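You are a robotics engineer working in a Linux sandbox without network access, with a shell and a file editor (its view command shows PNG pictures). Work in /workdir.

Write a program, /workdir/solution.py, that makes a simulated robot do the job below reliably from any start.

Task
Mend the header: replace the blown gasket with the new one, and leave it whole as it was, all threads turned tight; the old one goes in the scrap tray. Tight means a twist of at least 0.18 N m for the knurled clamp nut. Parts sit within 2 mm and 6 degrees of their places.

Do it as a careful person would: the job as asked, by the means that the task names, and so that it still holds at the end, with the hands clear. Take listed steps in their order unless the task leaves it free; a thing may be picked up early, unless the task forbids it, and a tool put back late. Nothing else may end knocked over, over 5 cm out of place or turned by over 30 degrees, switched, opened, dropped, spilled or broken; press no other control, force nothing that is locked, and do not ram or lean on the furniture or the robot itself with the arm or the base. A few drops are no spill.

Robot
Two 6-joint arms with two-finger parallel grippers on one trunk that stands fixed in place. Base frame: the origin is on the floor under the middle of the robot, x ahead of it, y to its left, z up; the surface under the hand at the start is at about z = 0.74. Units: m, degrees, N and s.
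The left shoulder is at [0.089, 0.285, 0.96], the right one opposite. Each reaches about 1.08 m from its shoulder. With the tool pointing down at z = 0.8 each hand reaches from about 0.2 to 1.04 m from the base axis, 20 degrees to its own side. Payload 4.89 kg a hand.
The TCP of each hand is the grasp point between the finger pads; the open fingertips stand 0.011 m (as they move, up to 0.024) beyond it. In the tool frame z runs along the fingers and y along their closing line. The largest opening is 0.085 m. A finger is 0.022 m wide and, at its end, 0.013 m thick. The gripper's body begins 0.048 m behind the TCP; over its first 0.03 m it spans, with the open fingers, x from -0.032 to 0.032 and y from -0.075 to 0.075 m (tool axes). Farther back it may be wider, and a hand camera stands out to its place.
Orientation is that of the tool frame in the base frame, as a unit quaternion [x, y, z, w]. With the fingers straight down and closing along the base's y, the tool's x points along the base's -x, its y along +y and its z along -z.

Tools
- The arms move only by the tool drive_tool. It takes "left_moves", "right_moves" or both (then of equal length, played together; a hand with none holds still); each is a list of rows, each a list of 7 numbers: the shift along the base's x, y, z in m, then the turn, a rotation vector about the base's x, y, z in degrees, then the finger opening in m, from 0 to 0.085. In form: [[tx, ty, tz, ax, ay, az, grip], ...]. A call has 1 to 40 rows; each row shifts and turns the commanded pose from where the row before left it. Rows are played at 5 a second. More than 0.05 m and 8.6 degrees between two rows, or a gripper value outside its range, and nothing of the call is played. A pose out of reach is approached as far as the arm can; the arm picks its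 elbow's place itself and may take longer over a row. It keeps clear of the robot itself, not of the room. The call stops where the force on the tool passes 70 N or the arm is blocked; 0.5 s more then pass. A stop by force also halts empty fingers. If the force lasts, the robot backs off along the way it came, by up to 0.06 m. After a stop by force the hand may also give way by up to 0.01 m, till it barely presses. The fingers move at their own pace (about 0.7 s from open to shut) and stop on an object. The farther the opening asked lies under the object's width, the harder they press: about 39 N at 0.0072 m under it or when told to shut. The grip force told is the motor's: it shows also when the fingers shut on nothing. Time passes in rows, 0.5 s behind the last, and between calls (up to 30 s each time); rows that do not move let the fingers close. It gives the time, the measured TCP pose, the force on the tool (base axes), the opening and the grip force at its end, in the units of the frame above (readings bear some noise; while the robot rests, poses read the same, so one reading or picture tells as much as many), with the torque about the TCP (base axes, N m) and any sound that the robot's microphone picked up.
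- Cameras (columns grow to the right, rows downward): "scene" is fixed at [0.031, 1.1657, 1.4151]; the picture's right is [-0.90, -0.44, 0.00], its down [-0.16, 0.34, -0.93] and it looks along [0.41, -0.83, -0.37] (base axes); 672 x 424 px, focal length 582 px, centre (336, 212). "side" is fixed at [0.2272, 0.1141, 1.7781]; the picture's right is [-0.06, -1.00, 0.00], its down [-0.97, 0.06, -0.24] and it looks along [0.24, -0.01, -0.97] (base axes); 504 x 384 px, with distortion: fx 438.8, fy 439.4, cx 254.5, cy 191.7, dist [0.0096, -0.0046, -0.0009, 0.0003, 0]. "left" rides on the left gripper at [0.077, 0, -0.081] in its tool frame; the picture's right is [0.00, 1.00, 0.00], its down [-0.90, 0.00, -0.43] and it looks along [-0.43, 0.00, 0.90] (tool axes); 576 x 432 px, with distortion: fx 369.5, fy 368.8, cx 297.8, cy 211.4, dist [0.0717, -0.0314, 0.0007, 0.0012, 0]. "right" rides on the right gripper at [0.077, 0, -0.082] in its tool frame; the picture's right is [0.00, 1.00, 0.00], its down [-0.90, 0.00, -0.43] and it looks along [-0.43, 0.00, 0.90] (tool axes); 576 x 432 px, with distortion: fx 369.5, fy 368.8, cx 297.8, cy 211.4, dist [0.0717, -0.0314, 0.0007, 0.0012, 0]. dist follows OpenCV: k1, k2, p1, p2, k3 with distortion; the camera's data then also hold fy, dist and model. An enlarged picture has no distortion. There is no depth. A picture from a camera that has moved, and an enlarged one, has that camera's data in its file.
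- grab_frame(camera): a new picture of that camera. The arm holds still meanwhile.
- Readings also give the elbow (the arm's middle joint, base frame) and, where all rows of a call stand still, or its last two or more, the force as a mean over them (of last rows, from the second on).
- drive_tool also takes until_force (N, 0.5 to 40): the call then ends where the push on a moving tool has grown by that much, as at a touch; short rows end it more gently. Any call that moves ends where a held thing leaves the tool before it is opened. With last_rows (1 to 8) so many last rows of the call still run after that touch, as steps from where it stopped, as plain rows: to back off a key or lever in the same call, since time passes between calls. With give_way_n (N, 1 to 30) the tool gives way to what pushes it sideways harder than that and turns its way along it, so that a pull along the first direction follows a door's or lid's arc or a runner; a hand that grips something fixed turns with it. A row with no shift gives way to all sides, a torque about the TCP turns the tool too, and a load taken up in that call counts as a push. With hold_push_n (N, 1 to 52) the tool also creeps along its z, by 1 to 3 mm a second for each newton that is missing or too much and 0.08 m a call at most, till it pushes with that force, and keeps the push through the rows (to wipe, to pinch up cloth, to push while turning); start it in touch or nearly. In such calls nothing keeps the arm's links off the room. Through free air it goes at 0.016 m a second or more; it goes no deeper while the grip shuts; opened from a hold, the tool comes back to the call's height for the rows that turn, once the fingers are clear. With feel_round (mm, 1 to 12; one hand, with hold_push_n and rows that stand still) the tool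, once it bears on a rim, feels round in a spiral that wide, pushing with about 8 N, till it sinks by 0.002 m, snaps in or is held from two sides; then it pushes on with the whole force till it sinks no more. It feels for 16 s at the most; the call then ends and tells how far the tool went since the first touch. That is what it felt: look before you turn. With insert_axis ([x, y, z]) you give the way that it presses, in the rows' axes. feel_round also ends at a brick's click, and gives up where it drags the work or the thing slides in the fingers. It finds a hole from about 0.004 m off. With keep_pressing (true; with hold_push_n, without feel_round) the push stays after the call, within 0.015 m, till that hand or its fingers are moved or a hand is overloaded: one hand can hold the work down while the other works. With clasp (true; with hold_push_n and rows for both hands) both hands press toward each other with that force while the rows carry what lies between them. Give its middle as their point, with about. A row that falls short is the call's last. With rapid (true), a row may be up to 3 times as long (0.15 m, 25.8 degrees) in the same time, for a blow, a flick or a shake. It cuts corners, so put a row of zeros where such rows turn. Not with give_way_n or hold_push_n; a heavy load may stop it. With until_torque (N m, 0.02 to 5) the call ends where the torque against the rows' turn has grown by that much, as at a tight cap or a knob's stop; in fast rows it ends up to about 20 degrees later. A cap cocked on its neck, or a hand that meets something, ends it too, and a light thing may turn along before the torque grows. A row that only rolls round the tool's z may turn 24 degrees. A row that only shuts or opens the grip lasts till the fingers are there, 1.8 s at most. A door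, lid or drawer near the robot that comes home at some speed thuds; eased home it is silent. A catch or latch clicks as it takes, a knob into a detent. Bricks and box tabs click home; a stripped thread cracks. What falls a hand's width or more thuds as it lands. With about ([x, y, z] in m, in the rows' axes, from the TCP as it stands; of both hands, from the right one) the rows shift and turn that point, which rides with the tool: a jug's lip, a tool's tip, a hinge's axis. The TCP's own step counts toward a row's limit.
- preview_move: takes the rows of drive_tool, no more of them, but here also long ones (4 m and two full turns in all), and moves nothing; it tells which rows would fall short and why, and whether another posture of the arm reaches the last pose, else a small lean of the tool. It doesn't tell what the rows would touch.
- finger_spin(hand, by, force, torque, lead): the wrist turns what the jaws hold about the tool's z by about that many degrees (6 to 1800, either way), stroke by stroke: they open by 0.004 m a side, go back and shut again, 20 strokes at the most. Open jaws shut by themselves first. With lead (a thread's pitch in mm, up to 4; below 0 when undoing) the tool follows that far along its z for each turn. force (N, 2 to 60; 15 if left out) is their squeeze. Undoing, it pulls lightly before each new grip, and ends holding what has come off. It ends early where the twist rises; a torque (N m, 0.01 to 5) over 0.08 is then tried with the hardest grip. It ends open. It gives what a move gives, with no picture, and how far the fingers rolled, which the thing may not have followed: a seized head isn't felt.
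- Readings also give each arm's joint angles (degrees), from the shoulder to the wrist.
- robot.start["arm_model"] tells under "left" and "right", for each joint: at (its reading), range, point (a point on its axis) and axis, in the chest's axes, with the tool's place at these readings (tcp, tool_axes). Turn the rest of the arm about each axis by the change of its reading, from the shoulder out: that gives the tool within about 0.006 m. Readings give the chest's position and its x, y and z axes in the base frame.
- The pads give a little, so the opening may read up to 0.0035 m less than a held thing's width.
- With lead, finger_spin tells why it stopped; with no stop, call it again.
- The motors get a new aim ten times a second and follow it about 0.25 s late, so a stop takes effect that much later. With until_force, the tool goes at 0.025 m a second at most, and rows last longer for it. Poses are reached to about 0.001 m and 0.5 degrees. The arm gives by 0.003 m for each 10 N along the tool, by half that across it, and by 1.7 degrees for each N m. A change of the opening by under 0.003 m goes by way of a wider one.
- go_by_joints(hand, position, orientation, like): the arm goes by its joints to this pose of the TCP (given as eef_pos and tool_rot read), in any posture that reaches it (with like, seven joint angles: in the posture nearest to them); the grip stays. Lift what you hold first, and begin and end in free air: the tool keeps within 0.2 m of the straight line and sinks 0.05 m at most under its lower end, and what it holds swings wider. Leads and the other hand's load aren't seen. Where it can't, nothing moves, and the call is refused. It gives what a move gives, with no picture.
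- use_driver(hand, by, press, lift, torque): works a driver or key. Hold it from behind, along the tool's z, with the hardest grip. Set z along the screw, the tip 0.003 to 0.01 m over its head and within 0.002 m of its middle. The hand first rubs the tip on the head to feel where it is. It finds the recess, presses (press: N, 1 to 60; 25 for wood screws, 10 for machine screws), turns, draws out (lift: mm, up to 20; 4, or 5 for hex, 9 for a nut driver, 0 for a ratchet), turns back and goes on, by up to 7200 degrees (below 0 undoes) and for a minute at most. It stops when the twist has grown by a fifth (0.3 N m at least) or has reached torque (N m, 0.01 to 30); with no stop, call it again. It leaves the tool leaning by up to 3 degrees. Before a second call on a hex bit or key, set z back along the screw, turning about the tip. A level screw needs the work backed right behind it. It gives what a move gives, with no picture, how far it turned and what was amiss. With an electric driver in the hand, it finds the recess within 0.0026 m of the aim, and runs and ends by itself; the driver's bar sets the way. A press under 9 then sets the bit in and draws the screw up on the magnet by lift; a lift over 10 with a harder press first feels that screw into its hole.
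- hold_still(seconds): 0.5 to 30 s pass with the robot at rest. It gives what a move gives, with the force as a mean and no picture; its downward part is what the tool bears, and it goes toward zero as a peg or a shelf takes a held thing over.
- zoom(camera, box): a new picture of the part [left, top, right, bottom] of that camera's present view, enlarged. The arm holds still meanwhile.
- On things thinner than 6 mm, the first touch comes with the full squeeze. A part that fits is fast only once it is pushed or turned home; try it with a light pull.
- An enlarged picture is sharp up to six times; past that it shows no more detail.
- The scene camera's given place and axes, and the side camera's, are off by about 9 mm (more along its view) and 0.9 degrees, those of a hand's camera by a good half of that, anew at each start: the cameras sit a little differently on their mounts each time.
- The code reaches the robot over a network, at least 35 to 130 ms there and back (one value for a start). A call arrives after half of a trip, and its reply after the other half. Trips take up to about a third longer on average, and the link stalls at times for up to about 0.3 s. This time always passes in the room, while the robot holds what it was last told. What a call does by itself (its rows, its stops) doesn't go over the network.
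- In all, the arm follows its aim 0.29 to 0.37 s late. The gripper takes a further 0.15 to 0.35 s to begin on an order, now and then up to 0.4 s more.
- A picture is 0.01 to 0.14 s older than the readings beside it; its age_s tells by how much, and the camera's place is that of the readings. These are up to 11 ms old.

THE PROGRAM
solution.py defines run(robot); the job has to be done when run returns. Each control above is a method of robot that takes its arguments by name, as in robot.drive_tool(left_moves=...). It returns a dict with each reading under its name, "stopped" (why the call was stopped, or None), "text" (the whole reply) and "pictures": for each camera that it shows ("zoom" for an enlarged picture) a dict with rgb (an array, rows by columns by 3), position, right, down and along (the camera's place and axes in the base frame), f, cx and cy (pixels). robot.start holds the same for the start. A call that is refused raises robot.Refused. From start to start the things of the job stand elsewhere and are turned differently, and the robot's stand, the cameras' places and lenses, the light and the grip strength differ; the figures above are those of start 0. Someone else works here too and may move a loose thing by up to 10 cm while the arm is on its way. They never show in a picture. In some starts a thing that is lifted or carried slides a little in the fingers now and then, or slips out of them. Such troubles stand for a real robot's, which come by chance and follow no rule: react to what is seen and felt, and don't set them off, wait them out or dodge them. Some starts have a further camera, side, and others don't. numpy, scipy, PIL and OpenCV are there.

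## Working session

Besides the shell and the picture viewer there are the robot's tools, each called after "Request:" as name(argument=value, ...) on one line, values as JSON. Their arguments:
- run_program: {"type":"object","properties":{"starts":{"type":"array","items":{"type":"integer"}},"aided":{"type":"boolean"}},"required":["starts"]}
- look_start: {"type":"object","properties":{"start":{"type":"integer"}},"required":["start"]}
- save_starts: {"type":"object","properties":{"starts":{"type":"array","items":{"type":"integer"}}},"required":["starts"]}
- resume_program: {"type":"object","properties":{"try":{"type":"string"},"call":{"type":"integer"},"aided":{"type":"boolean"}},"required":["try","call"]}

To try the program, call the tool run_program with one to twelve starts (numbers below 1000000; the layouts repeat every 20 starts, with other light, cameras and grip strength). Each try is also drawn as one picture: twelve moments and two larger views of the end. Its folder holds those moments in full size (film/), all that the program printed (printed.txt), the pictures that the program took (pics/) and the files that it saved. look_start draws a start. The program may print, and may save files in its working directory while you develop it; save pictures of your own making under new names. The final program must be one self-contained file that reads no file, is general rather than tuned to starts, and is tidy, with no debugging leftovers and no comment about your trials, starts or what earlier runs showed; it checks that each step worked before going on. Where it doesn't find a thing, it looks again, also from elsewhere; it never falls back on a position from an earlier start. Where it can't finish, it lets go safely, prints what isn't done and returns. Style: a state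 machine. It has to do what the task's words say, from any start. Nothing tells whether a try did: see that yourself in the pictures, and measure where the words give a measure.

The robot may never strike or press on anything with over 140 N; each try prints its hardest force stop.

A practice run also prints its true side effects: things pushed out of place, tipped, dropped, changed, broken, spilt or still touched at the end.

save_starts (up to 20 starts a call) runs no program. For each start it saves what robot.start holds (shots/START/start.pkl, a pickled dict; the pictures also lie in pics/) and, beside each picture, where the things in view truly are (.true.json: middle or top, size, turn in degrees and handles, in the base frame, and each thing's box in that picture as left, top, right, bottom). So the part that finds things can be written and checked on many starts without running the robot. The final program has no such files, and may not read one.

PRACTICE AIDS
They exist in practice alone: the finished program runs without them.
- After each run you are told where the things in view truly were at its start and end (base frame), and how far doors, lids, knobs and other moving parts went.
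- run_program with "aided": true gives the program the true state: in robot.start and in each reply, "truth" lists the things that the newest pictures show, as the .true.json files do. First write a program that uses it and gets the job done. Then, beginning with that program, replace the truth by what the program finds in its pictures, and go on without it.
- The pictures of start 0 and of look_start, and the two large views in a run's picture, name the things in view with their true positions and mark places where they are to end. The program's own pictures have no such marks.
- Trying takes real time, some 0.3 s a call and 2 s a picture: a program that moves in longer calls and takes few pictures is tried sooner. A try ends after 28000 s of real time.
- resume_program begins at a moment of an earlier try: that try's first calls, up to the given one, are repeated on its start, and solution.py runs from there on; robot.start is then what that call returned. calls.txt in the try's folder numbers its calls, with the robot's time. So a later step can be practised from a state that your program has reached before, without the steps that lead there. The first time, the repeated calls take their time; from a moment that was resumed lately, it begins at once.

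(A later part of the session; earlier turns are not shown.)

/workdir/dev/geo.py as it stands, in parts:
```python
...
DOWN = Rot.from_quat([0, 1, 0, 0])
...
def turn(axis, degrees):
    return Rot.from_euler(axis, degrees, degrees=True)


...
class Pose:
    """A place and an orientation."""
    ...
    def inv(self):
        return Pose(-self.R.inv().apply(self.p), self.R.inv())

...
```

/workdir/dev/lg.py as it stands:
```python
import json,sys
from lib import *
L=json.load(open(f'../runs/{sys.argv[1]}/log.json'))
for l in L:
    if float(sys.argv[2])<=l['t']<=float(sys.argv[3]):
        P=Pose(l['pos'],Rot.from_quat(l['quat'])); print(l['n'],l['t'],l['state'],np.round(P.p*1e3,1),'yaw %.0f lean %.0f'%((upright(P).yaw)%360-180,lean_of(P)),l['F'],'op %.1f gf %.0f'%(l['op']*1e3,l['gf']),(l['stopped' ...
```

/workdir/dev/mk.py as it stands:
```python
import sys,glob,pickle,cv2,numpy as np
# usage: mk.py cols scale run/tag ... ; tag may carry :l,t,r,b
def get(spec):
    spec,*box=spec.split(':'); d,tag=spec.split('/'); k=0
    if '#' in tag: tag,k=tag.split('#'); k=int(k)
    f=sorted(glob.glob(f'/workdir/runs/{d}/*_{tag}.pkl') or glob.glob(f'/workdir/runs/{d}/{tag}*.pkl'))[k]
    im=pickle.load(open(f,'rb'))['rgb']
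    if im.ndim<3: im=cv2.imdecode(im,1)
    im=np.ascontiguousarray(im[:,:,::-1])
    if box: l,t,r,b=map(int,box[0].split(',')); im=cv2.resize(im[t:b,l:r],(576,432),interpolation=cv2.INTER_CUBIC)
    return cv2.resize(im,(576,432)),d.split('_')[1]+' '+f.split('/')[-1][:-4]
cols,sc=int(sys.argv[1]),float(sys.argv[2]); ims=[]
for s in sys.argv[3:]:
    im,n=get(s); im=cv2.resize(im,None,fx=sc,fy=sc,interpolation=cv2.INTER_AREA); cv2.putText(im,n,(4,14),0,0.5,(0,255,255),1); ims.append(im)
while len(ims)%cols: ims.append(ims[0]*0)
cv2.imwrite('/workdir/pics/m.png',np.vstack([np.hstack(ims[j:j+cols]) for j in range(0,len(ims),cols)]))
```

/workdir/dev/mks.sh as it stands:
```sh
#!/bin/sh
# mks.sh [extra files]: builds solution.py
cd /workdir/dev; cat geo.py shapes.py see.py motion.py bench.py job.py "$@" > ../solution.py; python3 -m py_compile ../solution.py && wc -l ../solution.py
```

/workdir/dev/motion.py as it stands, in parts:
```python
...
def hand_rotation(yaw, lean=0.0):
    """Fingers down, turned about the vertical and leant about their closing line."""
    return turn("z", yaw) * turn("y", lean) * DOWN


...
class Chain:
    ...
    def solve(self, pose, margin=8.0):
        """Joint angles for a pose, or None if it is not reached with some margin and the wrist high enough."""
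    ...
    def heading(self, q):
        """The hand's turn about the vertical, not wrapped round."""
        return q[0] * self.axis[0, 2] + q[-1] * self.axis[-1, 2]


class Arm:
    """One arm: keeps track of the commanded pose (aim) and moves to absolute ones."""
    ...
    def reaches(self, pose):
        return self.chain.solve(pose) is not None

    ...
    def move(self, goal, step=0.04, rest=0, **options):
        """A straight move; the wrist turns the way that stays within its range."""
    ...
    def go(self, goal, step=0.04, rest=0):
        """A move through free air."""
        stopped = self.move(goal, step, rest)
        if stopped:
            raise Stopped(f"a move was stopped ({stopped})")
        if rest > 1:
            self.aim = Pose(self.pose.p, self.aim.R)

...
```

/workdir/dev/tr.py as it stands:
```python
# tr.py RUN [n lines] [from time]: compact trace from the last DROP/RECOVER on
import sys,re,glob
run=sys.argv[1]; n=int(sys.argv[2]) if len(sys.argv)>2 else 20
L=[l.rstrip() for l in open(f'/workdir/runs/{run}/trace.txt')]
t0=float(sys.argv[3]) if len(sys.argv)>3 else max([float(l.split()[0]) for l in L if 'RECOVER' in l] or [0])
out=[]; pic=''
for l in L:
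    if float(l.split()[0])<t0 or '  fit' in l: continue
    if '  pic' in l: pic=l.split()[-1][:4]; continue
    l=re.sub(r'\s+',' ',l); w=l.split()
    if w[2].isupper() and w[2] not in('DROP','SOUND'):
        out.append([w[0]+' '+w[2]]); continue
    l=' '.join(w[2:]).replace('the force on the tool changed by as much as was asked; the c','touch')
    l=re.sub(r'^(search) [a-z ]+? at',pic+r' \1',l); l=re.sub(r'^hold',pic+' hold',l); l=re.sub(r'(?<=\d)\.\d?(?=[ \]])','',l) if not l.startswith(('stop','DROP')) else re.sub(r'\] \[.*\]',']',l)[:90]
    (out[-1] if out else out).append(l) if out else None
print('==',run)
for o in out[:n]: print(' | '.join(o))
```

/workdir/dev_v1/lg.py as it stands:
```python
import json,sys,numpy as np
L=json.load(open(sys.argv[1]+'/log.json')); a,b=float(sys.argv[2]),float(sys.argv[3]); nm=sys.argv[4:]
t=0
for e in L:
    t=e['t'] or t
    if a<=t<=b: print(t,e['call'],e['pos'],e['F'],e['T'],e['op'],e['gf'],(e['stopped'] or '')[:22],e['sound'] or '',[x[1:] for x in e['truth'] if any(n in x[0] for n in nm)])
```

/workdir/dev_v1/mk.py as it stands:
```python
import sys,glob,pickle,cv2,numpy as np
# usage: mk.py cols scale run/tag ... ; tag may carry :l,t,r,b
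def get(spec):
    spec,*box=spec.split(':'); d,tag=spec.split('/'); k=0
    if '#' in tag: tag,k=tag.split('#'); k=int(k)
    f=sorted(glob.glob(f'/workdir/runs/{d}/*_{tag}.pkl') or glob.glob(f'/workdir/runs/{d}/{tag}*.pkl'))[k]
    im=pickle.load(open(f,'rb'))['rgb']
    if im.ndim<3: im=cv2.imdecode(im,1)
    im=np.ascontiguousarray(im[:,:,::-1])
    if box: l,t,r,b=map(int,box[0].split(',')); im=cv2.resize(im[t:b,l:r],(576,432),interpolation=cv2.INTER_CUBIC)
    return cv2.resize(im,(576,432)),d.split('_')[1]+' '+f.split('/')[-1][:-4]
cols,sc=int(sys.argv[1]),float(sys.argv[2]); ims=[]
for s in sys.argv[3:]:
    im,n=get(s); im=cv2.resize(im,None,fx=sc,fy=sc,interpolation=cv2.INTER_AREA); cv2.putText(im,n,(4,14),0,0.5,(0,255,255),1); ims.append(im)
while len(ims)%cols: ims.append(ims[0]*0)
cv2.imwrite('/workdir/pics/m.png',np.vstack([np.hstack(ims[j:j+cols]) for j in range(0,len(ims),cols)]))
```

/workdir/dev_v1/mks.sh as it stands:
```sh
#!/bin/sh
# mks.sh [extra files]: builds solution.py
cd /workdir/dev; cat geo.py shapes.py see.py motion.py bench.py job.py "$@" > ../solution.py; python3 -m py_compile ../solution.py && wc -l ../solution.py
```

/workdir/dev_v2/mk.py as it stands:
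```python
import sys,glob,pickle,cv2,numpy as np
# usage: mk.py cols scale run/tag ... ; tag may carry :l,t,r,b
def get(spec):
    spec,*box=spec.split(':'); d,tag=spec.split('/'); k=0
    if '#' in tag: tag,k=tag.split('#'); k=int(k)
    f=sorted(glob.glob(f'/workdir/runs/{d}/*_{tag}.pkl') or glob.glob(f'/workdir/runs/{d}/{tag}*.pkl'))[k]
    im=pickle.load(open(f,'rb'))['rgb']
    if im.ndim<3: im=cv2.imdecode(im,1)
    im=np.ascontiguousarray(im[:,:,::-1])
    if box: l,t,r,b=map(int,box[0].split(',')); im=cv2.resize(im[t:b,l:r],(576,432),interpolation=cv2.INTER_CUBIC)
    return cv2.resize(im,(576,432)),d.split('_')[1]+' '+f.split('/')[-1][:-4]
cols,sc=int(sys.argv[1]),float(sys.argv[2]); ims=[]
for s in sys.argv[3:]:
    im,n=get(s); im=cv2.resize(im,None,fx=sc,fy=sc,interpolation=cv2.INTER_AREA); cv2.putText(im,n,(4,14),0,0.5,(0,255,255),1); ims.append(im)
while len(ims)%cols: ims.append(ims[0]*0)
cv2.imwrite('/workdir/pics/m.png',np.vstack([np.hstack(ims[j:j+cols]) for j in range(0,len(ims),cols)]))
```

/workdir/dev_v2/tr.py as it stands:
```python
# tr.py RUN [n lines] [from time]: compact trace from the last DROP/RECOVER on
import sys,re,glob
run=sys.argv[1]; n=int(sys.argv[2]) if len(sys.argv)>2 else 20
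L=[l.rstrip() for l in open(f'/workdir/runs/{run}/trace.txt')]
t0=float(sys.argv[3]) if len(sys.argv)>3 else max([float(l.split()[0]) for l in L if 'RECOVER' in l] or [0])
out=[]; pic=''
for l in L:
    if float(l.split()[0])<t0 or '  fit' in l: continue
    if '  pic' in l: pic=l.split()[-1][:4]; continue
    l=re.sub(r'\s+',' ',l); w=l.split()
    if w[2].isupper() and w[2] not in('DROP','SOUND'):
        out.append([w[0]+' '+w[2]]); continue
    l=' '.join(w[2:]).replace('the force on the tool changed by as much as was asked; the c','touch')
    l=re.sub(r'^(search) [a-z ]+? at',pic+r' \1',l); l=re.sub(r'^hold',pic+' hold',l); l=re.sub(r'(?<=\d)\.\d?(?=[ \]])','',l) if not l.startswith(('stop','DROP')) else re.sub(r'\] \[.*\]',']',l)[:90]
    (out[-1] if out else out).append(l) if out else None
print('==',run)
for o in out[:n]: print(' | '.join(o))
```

View /workdir/runs/026_start38/film.png

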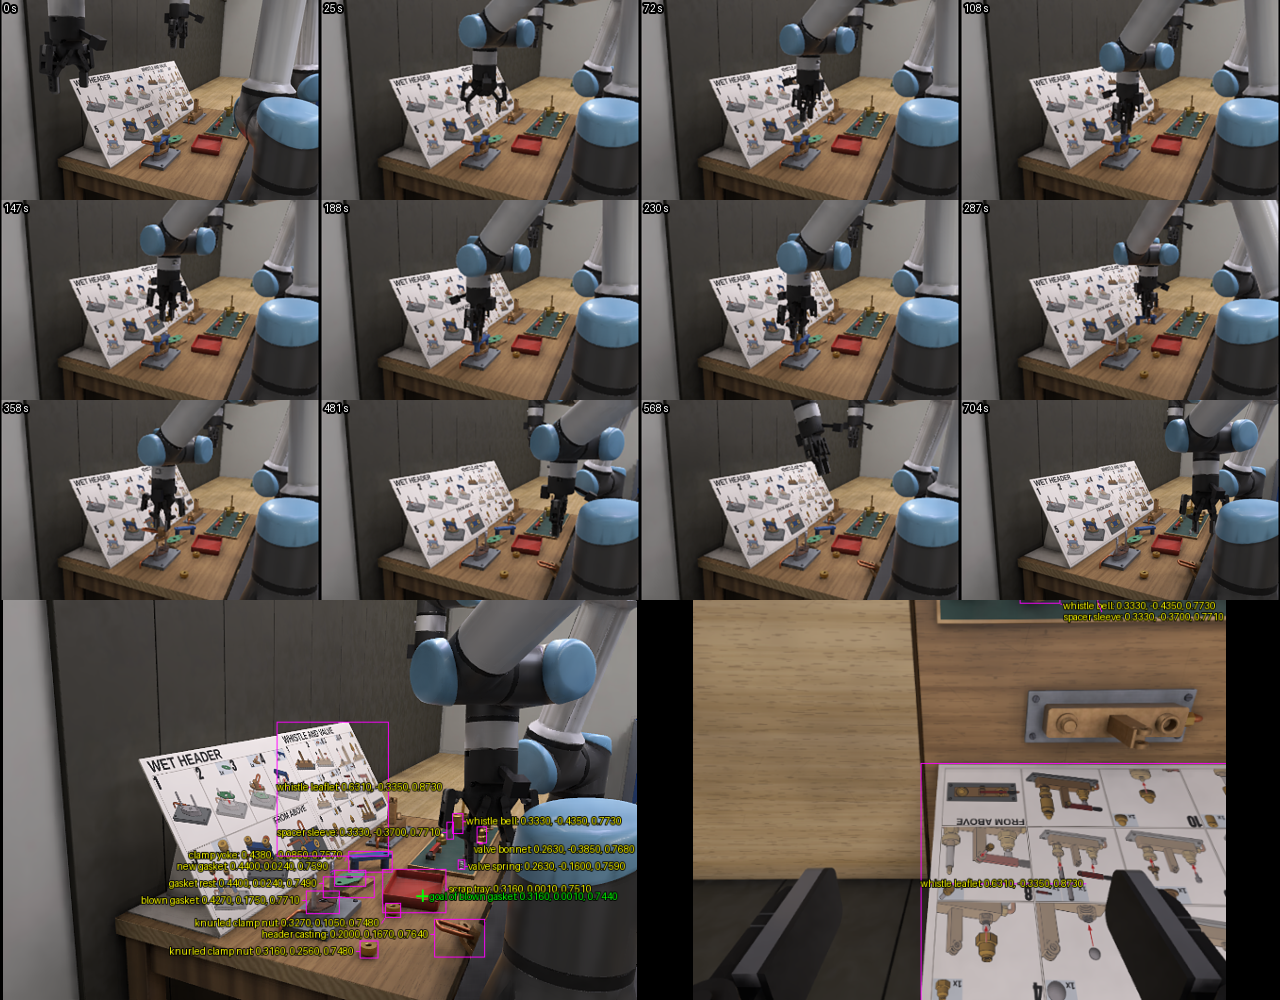

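```bash
cd /workdir/dev; ./mks.sh hook.py; python3 tr.py 025_start33 60 700 | cut -c1-330; python3 lg.py 025_start33 729 760 yoke
```

```text
1676 ../solution.py
== 025_start33
703 FIND | grip turn cost 40 yaw -120 lean -25 [256 96 786] | p070 search [271 58 749] yaw -25 tilt 84 err [-0 0 0] 0 tilt 83
706 FIND | grip turn cost 35 yaw -116 lean -25 [245 84 767] | p071 search [271 57 749] yaw -25 tilt 84 err [-0 0 0] 0 tilt 83
712 GRASP | grip turn cost 35 yaw -116 lean -25 [245 84 767]
723 LIFT | p073 hold True [-5 35 19] at [270 57 874] yaw -25 tilt 86 err [-0 0 0] 0 tilt 85
729 SET_RIGHT
755 FIND | grip work cost 1 yaw -30 lean 0 [297 73 807] | askew 0.72 | p075 search [297 78 749] yaw -40 tilt 83 err [-0 0 0] -0 tilt 83
773 GRASP | grip turn cost 36 yaw -130 lean -25 [278 110 767]
792 LIFT | p077 hold True [-5 34 19] at [295 77 873] yaw -39 tilt 87 err [-0 0 0] 0 tilt 87
798 SET_RIGHT
825 FIND | grip work cost 2 yaw -30 lean 0 [298 73 804] | p078 search [326 108 774] yaw -37 tilt 179 err [0 0 0] -0 tilt 180
829 FIND | grip turn cost 77 yaw -307 lean -25 [350 82 784] | p079 search [326 107 774] yaw -36 tilt 179 err [ 0 -0 0] 0 tilt 180
841 GRASP | grip turn cost 76 yaw -307 lean -25 [350 81 783]
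848 LIFT | p081 hold True [-3 34 10] at [324 108 882 ] yaw -35 tilt 179 err [ 0 0 -0 ] 1 tilt 180
854 SET_RIGHT
879 BACK_OFF
880 FIND | grip turn cost 40 yaw -121 lean -25 [254 96 787] | p082 search [269 57 749] yaw 146 tilt 84 err [-0 1 0] -0 tilt 83
887 FIND | grip turn cost 35 yaw -123 lean -25 [247 87 767] | p083 search [269 57 749] yaw 146 tilt 84 err [-0 0 0] -0 tilt 83
893 GRASP | grip turn cost 35 yaw -123 lean -25 [247 87 767]
901 LIFT | p085 hold True [-4 34 21] at [268 59 872] yaw 147 tilt 83 err [-0 0 0] 0 tilt 83
907 SET_RIGHT
940 FIND | grip work cost 1 yaw -30 lean 0 [298 71 802] | p086 search [296 63 750] yaw 154 tilt 84 err [ 0 -0 0] -0 tilt 83
945 GRASP | grip turn cost 36 yaw -116 lean -25 [271 90 767]
962 LIFT | p088 hold True [-3 35 23] at [295 63 867] yaw 154 tilt 84 err [-0 -0 0] 0 tilt 83
968 SET_RIGHT
997 FIND | grip work cost 1 yaw -30 lean 0 [298 73 803] | p089 search [325 112 774] yaw 152 tilt 179 err [ 0 -0 0] -0 tilt 180
1001 FIND | grip turn cost 78 yaw -298 lean -25 [291 122 783] | p090 search [324 111 774] yaw 151 tilt 179 err [ 0 -0 0] -0 tilt 180
1011 GRASP | grip turn cost 77 yaw -298 lean -25 [291 122 783]
1022 LIFT | p092 hold True [ -2 -35 12 ] at [326 111 878] yaw 151 tilt 179 err [0 0 0] -0 tilt 180
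1028 SET_RIGHT
1058 FIND | grip turn cost 39 yaw -165 lean -25 [273 21 811] | p093 search [234 51 750 ] yaw -105 tilt 84 err [ 0 -0 0] 0 tilt 83
1061 FIND | grip turn cost 35 yaw -196 lean -25 [237 15 767] | p094 search [234 51 749] yaw -106 tilt 84 err [ 0 -0 0] -0 tilt 83
1067 GRASP | grip turn cost 35 yaw -196 lean -25 [237 14 767]
1079 LIFT | p096 hold True [ -4 -35 20] at [234 50 871] yaw -106 tilt 84 err [0 0 0] -0 tilt 84
1086 SET_RIGHT
1110 FIND | grip work cost 1 yaw -75 lean 0 [266 65 838] | p097 search [323 58 774] yaw 145 tilt 179 err [-0 -0 0] -0 tilt 180
1115 FIND
321 729.2 lift [245.1  84.7 890.3] yaw -116 lean -25 [0.1, 0.4, -2.7] op 18.1 gf 36   [[0.278, 0.073, 0.875], 154.0, 85]
323 739.9 set_right [258.7  75.5 891.8] yaw -120 lean 0 [-0.2, -0.1, -1.6] op 18.1 gf 36   [[0.294, 0.067, 0.88], 150.0, 60]
324 743.2 set_right [261.8  75.3 891.3] yaw -120 lean 60 [-0.2, -0.7, -2.0] op 18.1 gf 36   [[0.3, 0.071, 0.894], 150.0, 1]
325 744.6 set_right [259.5  75.5 811.8] yaw -120 lean 60 [-0.7, -1.0, -1.8] op 18.1 gf 36   [[0.298, 0.072, 0.815], 150.0, 1]
326 747.5 set_right [259.5  76.6 773.4] yaw -120 lean 60 [0.1, -0.4, -1.7] op 18.1 gf 35   [[0.298, 0.073, 0.776], 150.0, 1]
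327 748.8 set_right [259.6  76.6 773.4] yaw -120 lean 60 [0.6, -0.1, 0.5] op 40.5 gf 0   [[0.308, 0.091, 0.751], 140.0, 83]
328 750.2 set_right [240.2  45.7 794.9] yaw -120 lean 60 [0.1, 0.2, 0.1] op 40.5 gf 0   [[0.308, 0.091, 0.751], 140.0, 83]
329 752.0 set_right [243.4  44.5 892.5] yaw -120 lean 60 [0.3, -0.6, 0.1] op 40.5 gf 0   [[0.308, 0.091, 0.751], 140.0, 83]
330 754.9 set_right [241.1  46.6 891.6] yaw -120 lean 0 [0.0, 0.4, -0.3] op 40.5 gf 0   [[0.308, 0.091, 0.751], 140.0, 83]
331 759.3 find [297.1  73.1 892.5] yaw -30 lean 0 [0.5, 0.5, 0.0] op 40.5 gf 0   [[0.308, 0.091, 0.751], 140.0, 83]
```

```bash
cd /workdir/dev; cat > e11.py <<'EOF'

def run(robot):
    np.set_printoptions(suppress=True,precision=3)
    arm=Arm(robot,'left')
    other = Arm(robot, "right"); other.move(Pose([0.45, -0.5, 1.1], other.aim.R)); arm.reply=other.reply
    arm.go(Pose([0.35,0.1,0.95],DOWN),rest=2)
    import time
    def prev(*poses):
        rows=[]; at=arm.aim; q0=arm.joints
        for g in poses:
            q=arm.chain.solve(g,0)
            if q is None: return 'no ik'
            yaw=arm.chain.heading(q)-arm.chain.heading(q0); q0=q
            tilt=(at.R.inv()*turn('z',-yaw)*g.R).as_rotvec()
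            n=3; T=[turn('z',yaw*i/n)*at.R*Rot.from_rotvec(tilt*i/n) for i in range(n+1)]
            rows+=[[*(g.p-at.p)/n,*(b*a.inv()).as_rotvec(degrees=True),0.04] for a,b in zip(T,T[1:])]; at=g
        r=robot.preview_move(left_moves=np.array(rows).tolist()); return r
    for k,(p,yaw,lean) in enumerate([((0.2595,0.0766,0.762),-120,60),((0.2,0.167,0.79),0,0),((0.2,0.167,0.79),90,0),((0.2,0.167,0.79),180,0),((0.45,0.1,0.79),-120,60)]):
        g=Pose(p,hand_rotation(yaw,lean)); r=prev(Pose([*p[:2],0.89],hand_rotation(yaw)),Pose([*p[:2],0.89],g.R),g)
        print(p,yaw,lean,arm.reaches(g),r if k==0 or isinstance(r,str) else (r['text'],r.get('t'),r['stopped']))
EOF
cat geo.py shapes.py see.py motion.py e11.py > ../solution.py; python3 tr.py 025_start35 12 560 | cut -c1-300;  python3 lg.py 025_start35 596 625 yoke
```

```text
== 025_start35
563 FIND | grip work cost 2 yaw -247 lean 0 [327 73 787] | p046 search [298 55 750 ] yaw 118 tilt 85 err [-0 0 0] -0 tilt 83
565 FIND | grip turn cost 40 yaw -151 lean -18 [291 91 766] | p047 search [300 55 749] yaw 118 tilt 84 err [ 0 0 -0] -0 tilt 83
581 GRASP | grip turn cost 37 yaw -151 lean -18 [292 91 766]
590 LIFT | p049 hold True [-3 35 21] at [300 55 871 ] yaw 119 tilt 83 err [ 0 -0 -0] 0 tilt 83
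596 SET_RIGHT
622 FIND | grip work cost 2 yaw -60 lean 0 [286 77 839] | askew 0.83 | p051 search [268 109 755] yaw 88 tilt 79 err [ 0 -0 -1] -0 tilt 79
644 FIND | grip turn cost 36 yaw -181 lean -11 [277 75 765] | p052 search [268 110 756] yaw 88 tilt 79 err [ 0 -0 -0] -0 tilt 79
651 GRASP | grip turn cost 36 yaw -181 lean -18 [280 144 780]
663 LIFT | p054 hold True [ 1 34 24] at [271 109 866] yaw 91 tilt 83 err [-0 0 -0] 0 tilt 83
669 SET_RIGHT
696 FIND | grip work cost 3 yaw -46 lean 0 [278 80 841] | p055 search [247 97 748] yaw 111 tilt 83 err [ 0 0 -0] 0 tilt 83
701 FIND | grip turn cost 38 yaw -159 lean -25 [247 134 766] | p056 search [248 97 748] yaw 111 tilt 83 err [ 0 0 -0] 0 tilt 83
223 596.1 lift [292.3  91.  890.4] yaw -151 lean -18 [0.3, -1.0, -1.8] op 18.1 gf 44   [[0.315, 0.064, 0.873], 119.0, 83]
225 609.3 set_right [251.9  99.4 889.8] yaw -150 lean -0 [0.1, 0.1, -2.4] op 18.1 gf 44   [[0.28, 0.075, 0.875], 120.0, 65]
226 612.3 set_right [251.7  96.4 889.8] yaw -150 lean 60 [0.9, -0.1, -3.0] op 18.1 gf 44   [[0.285, 0.075, 0.893], 120.0, 5]
227 613.8 set_right [252.1  98.8 809.4] yaw -150 lean 60 [-0.3, -0.4, -2.3] op 18.1 gf 44   [[0.286, 0.077, 0.812], 120.0, 5]
228 614.9 set_right [251.6  97.8 805.5] yaw -150 lean 60 [0.5, 0.2, -2.2] op 18.1 gf 43   [[0.285, 0.077, 0.809], 120.0, 5]
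229 616.3 set_right [251.6  97.7 805.5] yaw -150 lean 60 [0.0, 0.4, 0.5] op 40.4 gf 0   [[0.285, 0.109, 0.76], 89.0, 79]
230 617.8 set_right [221.1  81.6 825.5] yaw -150 lean 60 [0.0, -0.5, -0.5] op 40.4 gf 0   [[0.285, 0.109, 0.76], 89.0, 79]
231 619.5 set_right [220.2  81.3 890.8] yaw -150 lean 60 [0.1, -0.4, -0.1] op 40.4 gf 0   [[0.285, 0.109, 0.76], 89.0, 79]
232 622.3 set_right [220.6  81.3 890.8] yaw -150 lean 0 [1.1, 1.0, 0.7] op 40.4 gf 0   [[0.285, 0.109, 0.76], 89.0, 79]
```

Request:
run_program(starts=[38])

```text
start 38: the program ran to its end; ended at 7 s after 7 calls; force stops 0; side effects: none; picture: runs/027_start38/film.png
truly, at the start (base frame, m): new gasket middle [0.44, 0.024, 0.759], turned -101.0 degrees; header casting middle [0.456, 0.175, 0.788], turned -90.0 degrees; clamp yoke middle [0.427, 0.175, 0.798], turned -90.0 degrees; knurled clamp nut middle [0.427, 0.21, 0.823], turned -90.0 degrees; knurled clamp nut middle [0.427, 0.14, 0.823], turned -90.0 degrees; blown gasket middle [0.427, 0.175, 0.771], turned -90.0 degrees; scrap tray top [0.316, 0.001, 0.744], turned -83.0 degrees; wet header leaflet middle [0.625, 0.103, 0.873], turned -92.0 degrees; gasket rest middle [0.44, 0.024, 0.749], turned -101.0 degrees; scrap tray middle [0.316, 0.001, 0.751], turned -83.0 degrees; whistle lever middle [0.333, -0.209, 0.764], turned -90.0 degrees; valve spring middle [0.263, -0.16, 0.759], turned -90.0 degrees; whistle leaflet middle [0.631, -0.335, 0.873], turned -90.0 degrees; steel ball middle [0.263, -0.21, 0.761], turned -90.0 degrees
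truly, at the end (base frame, m): new gasket middle [0.44, 0.024, 0.759], turned -101.0 degrees; header casting middle [0.456, 0.175, 0.788], turned -90.0 degrees; clamp yoke middle [0.427, 0.175, 0.798], turned -90.0 degrees; knurled clamp nut middle [0.427, 0.21, 0.823], turned -90.0 degrees; knurled clamp nut middle [0.427, 0.14, 0.823], turned -90.0 degrees; blown gasket middle [0.427, 0.175, 0.771], turned -90.0 degrees; scrap tray top [0.316, 0.001, 0.744], turned -83.0 degrees; scrap tray middle [0.316, 0.001, 0.751], turned -83.0 degrees; gasket rest middle [0.44, 0.024, 0.749], turned -101.0 degrees; wet header leaflet middle [0.625, 0.103, 0.873], turned -92.0 degrees; valve spring middle [0.263, -0.16, 0.759], turned -90.0 degrees; whistle bell middle [0.333, -0.435, 0.773], turned -90.0 degrees; whistle lever middle [0.333, -0.209, 0.764], turned -90.0 degrees; whistle leaflet middle [0.631, -0.335, 0.873], turned -90.0 degrees; spacer sleeve middle [0.333, -0.37, 0.771], turned -90.0 degrees; steel ball middle [0.263, -0.21, 0.761], turned -90.0 degrees
(0.2595, 0.0766, 0.762) -120 60 True {'stopped': None, 'text': "left hand would fall short: row 9 (row 9: the arm would meet the robot's body; short by 0.011 m and 0.0 degrees; no clear posture reaches the last pose from here; it does with the tool turned by [4.0, 6.0, 13.0] degrees about the base axes)", 'left hand would fall short': "row 9 (row 9: the arm would meet the robot's body; short by 0.011 m and 0.0 degrees; no clear posture reaches the last pose from here; it does with the tool turned by [4.0, 6.0, 13.0] degrees about the base axes)", 'pictures': {}}
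(0.2, 0.167, 0.79) 0 0 False ('every row is in reach', None, None)
(0.2, 0.167, 0.79) 90 0 False ("left hand would fall short: row 9 (row 9: the arm would meet the robot's body; short by 0.024 m and 0.0 degrees; no clear posture reaches the last pose from here)", None, None)
(0.2, 0.167, 0.79) 180 0 False ('every row is in reach', None, None)
(0.45, 0.1, 0.79) -120 60 True ('every row is in reach', None, None)
```

```bash
cd /workdir/dev; python3 tr.py 025_start37 45 | cut -c1-250; python3 tr.py 025_start26 20 | cut -c1-250
```

```text
== 025_start37
696 RECOVER | p059 search [316 147 770] yaw -137 tilt 179 err [-0 -0 -1] -0 tilt 180
700 FIND | grip shift cost 122 yaw -47 lean 0 [294 171 769] | askew None | p061 search [316 147 770] yaw -137 tilt 179 err [ 0 -0 -1] -0 tilt 180
740 FIND | grip shift cost 122 yaw -48 lean 0 [295 171 769] | askew None | p063 search [316 147 770] yaw -138 tilt 179 err [ 0 0 -1] -1 tilt 180
779 FIND | grip shift cost 122 yaw -48 lean 0 [296 172 769] | p064 search [317 147 770] yaw -137 tilt 179 err [ 0 -0 -1] -0 tilt 180
783 GRASP | grip shift cost 122 yaw -47 lean 0 [295 171 769]
794 LIFT | p066 hold True [-34 -0 19] at [318 145 866] yaw -137 tilt 153 err [-0 -0 -0] -0 tilt 153
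801 SET_RIGHT | stop [0.4053, 0.1216, 0.7953] touch
830 FIND | grip turn cost 62 yaw -345 lean -25 [397 119 789] | p067 search [434 129 770] yaw -75 tilt 179 err [ 1 1 -2 ] -0 tilt 180
832 GRASP | grip turn cost 73 yaw -345 lean -25 [397 120 767]
858 LIFT | p069 hold True [-26 0 7] at [426 126 893 ] yaw -74 tilt 160 err [-9 -2 11] 0 tilt 163
865 SET_RIGHT | stop [0.4248, 0.1216, 0.796] touch
896 FIND | grip turn cost 34 yaw -122 lean -18 [429 129 820] | askew 0.59 | p071 search [427 134 760] yaw 155 tilt 105 err [-0 -0 -0] -0 tilt 105
921 FIND | grip turn cost 46 yaw -114 lean -25 [435 167 800] | p072 search [427 134 760] yaw 156 tilt 105 err [-0 -0 -0] 0 tilt 105
926 GRASP | grip turn cost 45 yaw -114 lean -25 [435 167 800]
949 LIFT | p074 hold False [-13 7 49] at [428 135 864] yaw 159 tilt 105 err [ 1 -0 -1] 8 tilt 105
955 SET_RIGHT | stop [0.3969, 0.1176, 0.7832] touch
995 FIND | grip work cost 11 yaw -73 lean -15 [440 138 794] | p075 search [429 136 738] yaw 119 tilt 0 err [ 0 -0 -0] 0 tilt 0
999 GRASP | grip work cost 0 yaw -61 lean 0 [429 136 786]
1023 LIFT | p077 hold True [ 0 -0 46] at [427 136 840] yaw 119 tilt 1 err [-0 0 -1] 0 tilt 0
1029 PUT_ON | p078 hold True [ 0 -0 47] at [525 125 840] yaw -89 tilt 1 err [ 0 0 -1] 0 tilt 1 | p079 hold True [ 0 -0 47] at [527 124 834] yaw -89 tilt 0 err [ 0 0 -1] 0 tilt 0 | p080 hold True [ 0 -0 47] at [526 125 823 ] yaw -89 tilt 0 err [ 0 1 -
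1046 FIND | grip work cost 3 yaw -270 lean 0 [527 125 819] | p081 search [527 124 770] yaw -89 tilt 0 err [ 0 -0 -1] 0 tilt 0
1048 FIND | grip work cost 1 yaw -0 lean 0 [547 -4 787] | p082 search [546 -4 739] yaw -0 tilt 0 err [ 0 -0 -0] -0 tilt 0
1067 GRASP | grip work cost 0 yaw -0 lean 0 [547 -4 787]
1075 LIFT | p084 hold True [ 1 0 50] at [546 -5 840] yaw -0 tilt 0 err [ 0 -0 -1] -0 tilt 1
1080 PUT_ON | p085 hold True [ 1 -0 50] at [526 123 843] yaw -89 tilt 0 err [-0 -0 -1] 0 tilt 0 | p086 hold True [ 1 -0 50] at [527 124 833] yaw -89 tilt 0 err [ 0 -0 -1] 0 tilt 0 | p087 hold True [ 1 -0 50] at [525 124 822 ] yaw -89 tilt 0 err [-1 -
1094 FIND | grip work cost 6 yaw -90 lean 0 [527 125 828] | p088 search [527 124 779] yaw -90 tilt 0 err [ 0 -0 -1] -0 tilt 0
1096 FIND | grip work cost 0 yaw -105 lean 0 [427 53 767] | askew None | askew 0.53 | p092 search [387 195 751] yaw -133 tilt 15 err [ 0 -2 11 ] 0 tilt 0
1116 FIND | grip work cost 12 yaw -74 lean 15 [390 188 780] | askew None | askew 0.55 | p096 search [387 195 751] yaw -140 tilt 15 err [-0 -2 11] 0 tilt 0
1143 GRASP | grip work cost 12 yaw -261 lean -10 [389 189 780]
1154 FIND | grip work cost 12 yaw -231 lean -10 [390 190 780] | askew None | p100 search [387 195 751] yaw -140 tilt 15 err [-0 -1 11 ] 0 tilt 0
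1177 FIND | grip work cost 13 yaw -81 lean 10 [389 189 780] | p101 search [430 49 739] yaw -150 tilt 0 err [-0 0 -0] 0 tilt 0
1182 FIND | grip work cost 0 yaw -120 lean 0 [431 50 767] | askew None | askew 0.54 | p105 search [387 195 751] yaw -162 tilt 15 err [ 0 -1 10] 0 tilt 0
1213 FIND | grip work cost 11 yaw -73 lean 15 [390 188 780] | askew None | askew 0.56 | p109 search [387 194 751] yaw -165 tilt 15 err [ 0 -2 11] 0 tilt 0
1241 GRASP | grip work cost 10 yaw -76 lean 15 [389 188 781]
1252 FIND | grip work cost 11 yaw -46 lean 10 [390 190 780] | askew None | p113 search [387 195 751] yaw -165 tilt 15 err [-0 -1 10] -0 tilt 0
1274 FIND | grip work cost 13 yaw -45 lean 10 [390 191 780] | askew None | askew 0.55 | p117 search [387 195 751] yaw -157 tilt 15 err [ 0 -1 10] 0 tilt 0
1300 GRASP | grip work cost 11 yaw -38 lean 10 [391 190 780]
1313 FIND | grip work cost 12 yaw -218 lean -10 [391 190 780] | askew None | askew 0.54 | p122 search [387 195 750] yaw -172 tilt 15 err [ 0 -1 10] -0 tilt 0
1346 GRASP | grip work cost 12 yaw -232 lean -10 [390 190 780]
1363 FIND | grip work cost 14 yaw -292 lean 0 [389 192 778] | askew None | askew 0.57 | p127 search [387 195 752] yaw -162 tilt 14 err [ 0 -1 11] -0 tilt 0
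1392 GRASP | grip work cost 12 yaw -12 lean 0 [389 193 780]
1392 DRAG | stop [0.388, 0.1935, 0.78] touch
1411 FIND | grip work cost 4 yaw -72 lean 10 [412 151 781] | p128 search [430 49 739] yaw -150 tilt 0 err [-0 0 -0] 0 tilt 0
1415 FIND | grip work cost 1 yaw -120 lean 0 [431 50 767] | p129 search [409 157 739 ] yaw -150 tilt 0 err [ 0 -0 -1 ] -0 tilt 0
1430 FIND | grip work cost 0 yaw -90 lean 0 [409 158 767] | p130 search [430 49 739 ] yaw -150 tilt 0 err [-0 0 -1 ] -0 tilt 0
== 025_start26
440 RECOVER | askew 0.54 | p042 search [378 151 775] yaw -57 tilt 142 err [0 0 0] -0 tilt 143
471 FIND
```

View /workdir/runs/026_start44/film.png

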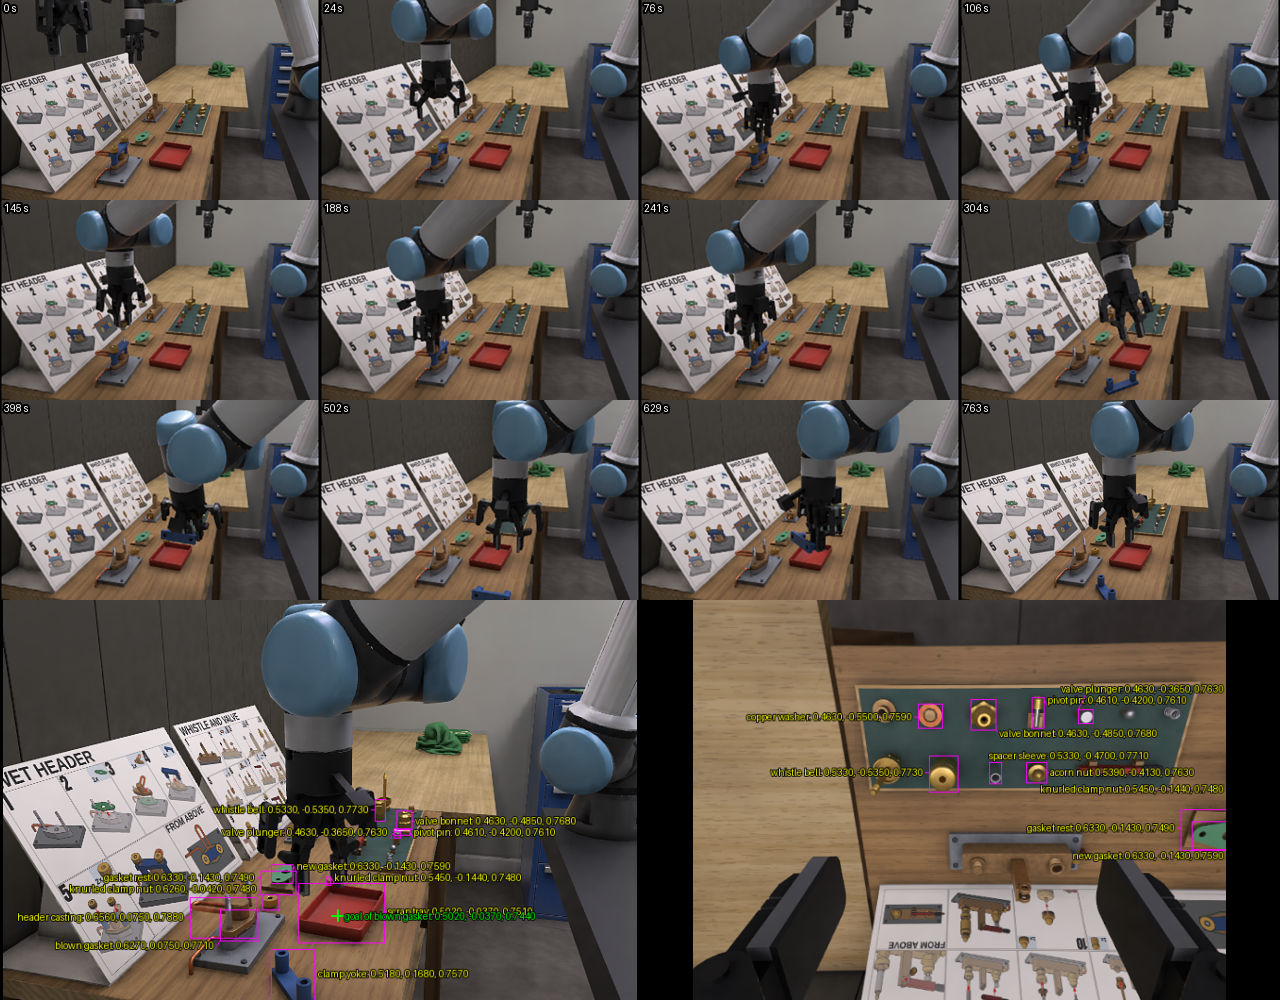

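```bash
cd /workdir/dev; grep -n "nut" ../runs/025_start37/trace.txt | grep -E "search|DROP" | head -12 | cut -c1-170; awk '$1>=1094 && $1<=1143' ../runs/025_start37/trace.txt | cut -c1-150; python3 mk.py 3 0.7 025_start37/p089 025_start37/p090 025_start37/p091 025_start37/p092 025_start37/p093 025_start37/p101
```

```text
42:66 #25   search first nut at [527.1  89.8 814.4] yaw -89.5 tilt 0.2 err [ 0.1 -0.2 -0.6] -0.5 tilt 0
62:167 #64   search first nut at [426.8  53.4 739. ] yaw -134.9 tilt 0.0 err [ 0.8  0.4 -1. ] 0.1 tilt 0
68:171 #66   search second nut at [527.1 159.8 814.1] yaw -89.8 tilt 0.7 err [ 0.2 -0.1 -0.9] 0.2 tilt 0
77:256 #96   DROP second nut [0.426 0.18  0.887]
91:276 #102   search second nut at [372.  155.7 753.8] yaw -17.1 tilt 99.3 err [-0.1 -1.  -0.5] -0.1 tilt 90
115:286 #104   search second nut at [371.1 156.  751.6] yaw -39.1 tilt 90.6 err [-0.8 -0.8 -1.5] -0.1 tilt 90
132:345 #124   search second nut at [418.5 195.3 744.7] yaw -104.9 tilt 6.2 err [1.1 0.9 4.7] 0.1 tilt 0
153:382 #146   search second nut at [387.1 195.1 739. ] yaw -120.2 tilt 0.2 err [-0.8  0.1 -1. ] -0.2 tilt 0
527:1116 #388   search first nut at [387.3 195.  751.3] yaw -133.8 tilt 15.8 err [ 0.1 -2.  11. ] 0.2 tilt 0
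545:1143 #396   search first nut at [387.1 195.  751.6] yaw -140.6 tilt 15.9 err [-0.  -2.1 11.3] 0.4 tilt 0
565:1177 #407   search first nut at [387.  195.2 751.3] yaw -140.9 tilt 15.8 err [-0.2 -1.8 11. ] 0.1 tilt 0
589:1182 #409   search first nut at [430.7  49.5 739.1] yaw -150.0 tilt 0.3 err [-0.3  0.6 -0.9] 0.0 tilt 0
1094 #378 FIND yoke the header at [527.1 124.8 780. ] yaw -90.0 tilt 0.0 err [ 0.1 -0.2 -1. ] 0.0 tilt 0
1094 #378   grip work cost 6 yaw -90 lean 0 [527. 125. 828.]
1096 #380   pic p088_find_yoke
1096 #380     fit 0.89 paint 0.94 [526.7 125.2 780. ] tilt 1
1096 #380     fit 0.89 paint 0.94 [527.1 124.8 779.6] tilt 1
1096 #380   search yoke at [527.1 124.8 779.6] yaw -90.5 tilt 0.6 err [ 0.1 -0.  -1.4] -0.5 tilt 0
1096 #380 FIND first nut the header at [426.8  53.4 739. ] yaw -134.9 tilt 0.0 err [-4.2  4.4 -1. ] 0.1 tilt 0
1096 #380   grip work cost 0 yaw -105 lean 0 [427.  53. 767.]
1099 #382   pic p089_find_firstnut
1099 #382     fit 0.45 paint 0.10 [435.1  57.5 745.2] tilt 50
1099 #382     fit 0.46 paint 0.09 [435.1  57.5 745.4] tilt 50
1106 #384   pic p090_find_firstnut
1106 #384   askew None
1110 #386   pic p091_find_firstnut
1110 #386     fit 0.46 paint 0.79 [395.4 194.9 745.3] tilt 50
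1110 #386     fit 0.54 paint 0.80 [395.1 196.  745.1] tilt 50
1110 #386     fit 0.48 paint 0.78 [395.3 196.2 745.3] tilt 50
1110 #386     fit 0.46 paint 0.84 [387.7 205.2 751.4] tilt 90
1110 #386     fit 0.58 paint 0.88 [392.3 204.5 751.7] tilt 90
1110 #386     fit 0.47 paint 0.89 [392.5 204.7 751.4] tilt 90
1116 #388   pic p092_find_firstnut
1116 #388   askew 0.53
1116 #388   search first nut at [387.3 195.  751.3] yaw -133.8 tilt 15.8 err [ 0.1 -2.  11. ] 0.2 tilt 0
1116 #388 FIND first nut the header at [387.3 195.  751.3] yaw -133.8 tilt 15.8 err [ 0.1 -2.  11. ] 0.2 tilt 0
1116 #388   grip work cost 12 yaw -74 lean 15 [390. 188. 780.]
1122 #390   pic p093_find_firstnut
1131 #392   pic p094_find_firstnut
1131 #392   askew None
1137 #394   pic p095_find_firstnut
1137 #394     fit 0.81 paint 0.74 [387.1 195.2 750.7] tilt 16
1137 #394     fit 0.49 paint 0.73 [394.6 191.4 745.2] tilt 50
1137 #394     fit 0.46 paint 0.73 [394.3 191.2 745.3] tilt 50
1137 #394     fit 0.48 paint 0.76 [395.2 194.6 745.3] tilt 50
1137 #394     fit 0.48 paint 0.76 [395.3 194.7 745.3] tilt 50
1137 #394     fit 0.45 paint 0.74 [393.8 191.2 745.1] tilt 50
1137 #394     fit 0.45 paint 0.74 [394.2 191.5 745.3] tilt 50
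1137 #394     fit 0.50 paint 0.76 [395.2 194.7 745.2] tilt 50
1137 #394     fit 0.52 paint 0.76 [395.2 194.9 745.3] tilt 50
1143 #396   pic p096_find_firstnut
1143 #396   askew 0.55
1143 #396   search first nut at [387.1 195.  751.6] yaw -140.6 tilt 15.9 err [-0.  -2.1 11.3] 0.4 tilt 0
1143 #396 GRASP first nut the header at [387.1 195.  751.6] yaw -140.6 tilt 15.9 err [-0.  -2.1 11.3] 0.4 tilt 0
1143 #396   grip work cost 12 yaw -261 lean -10 [389. 189. 780.]
```

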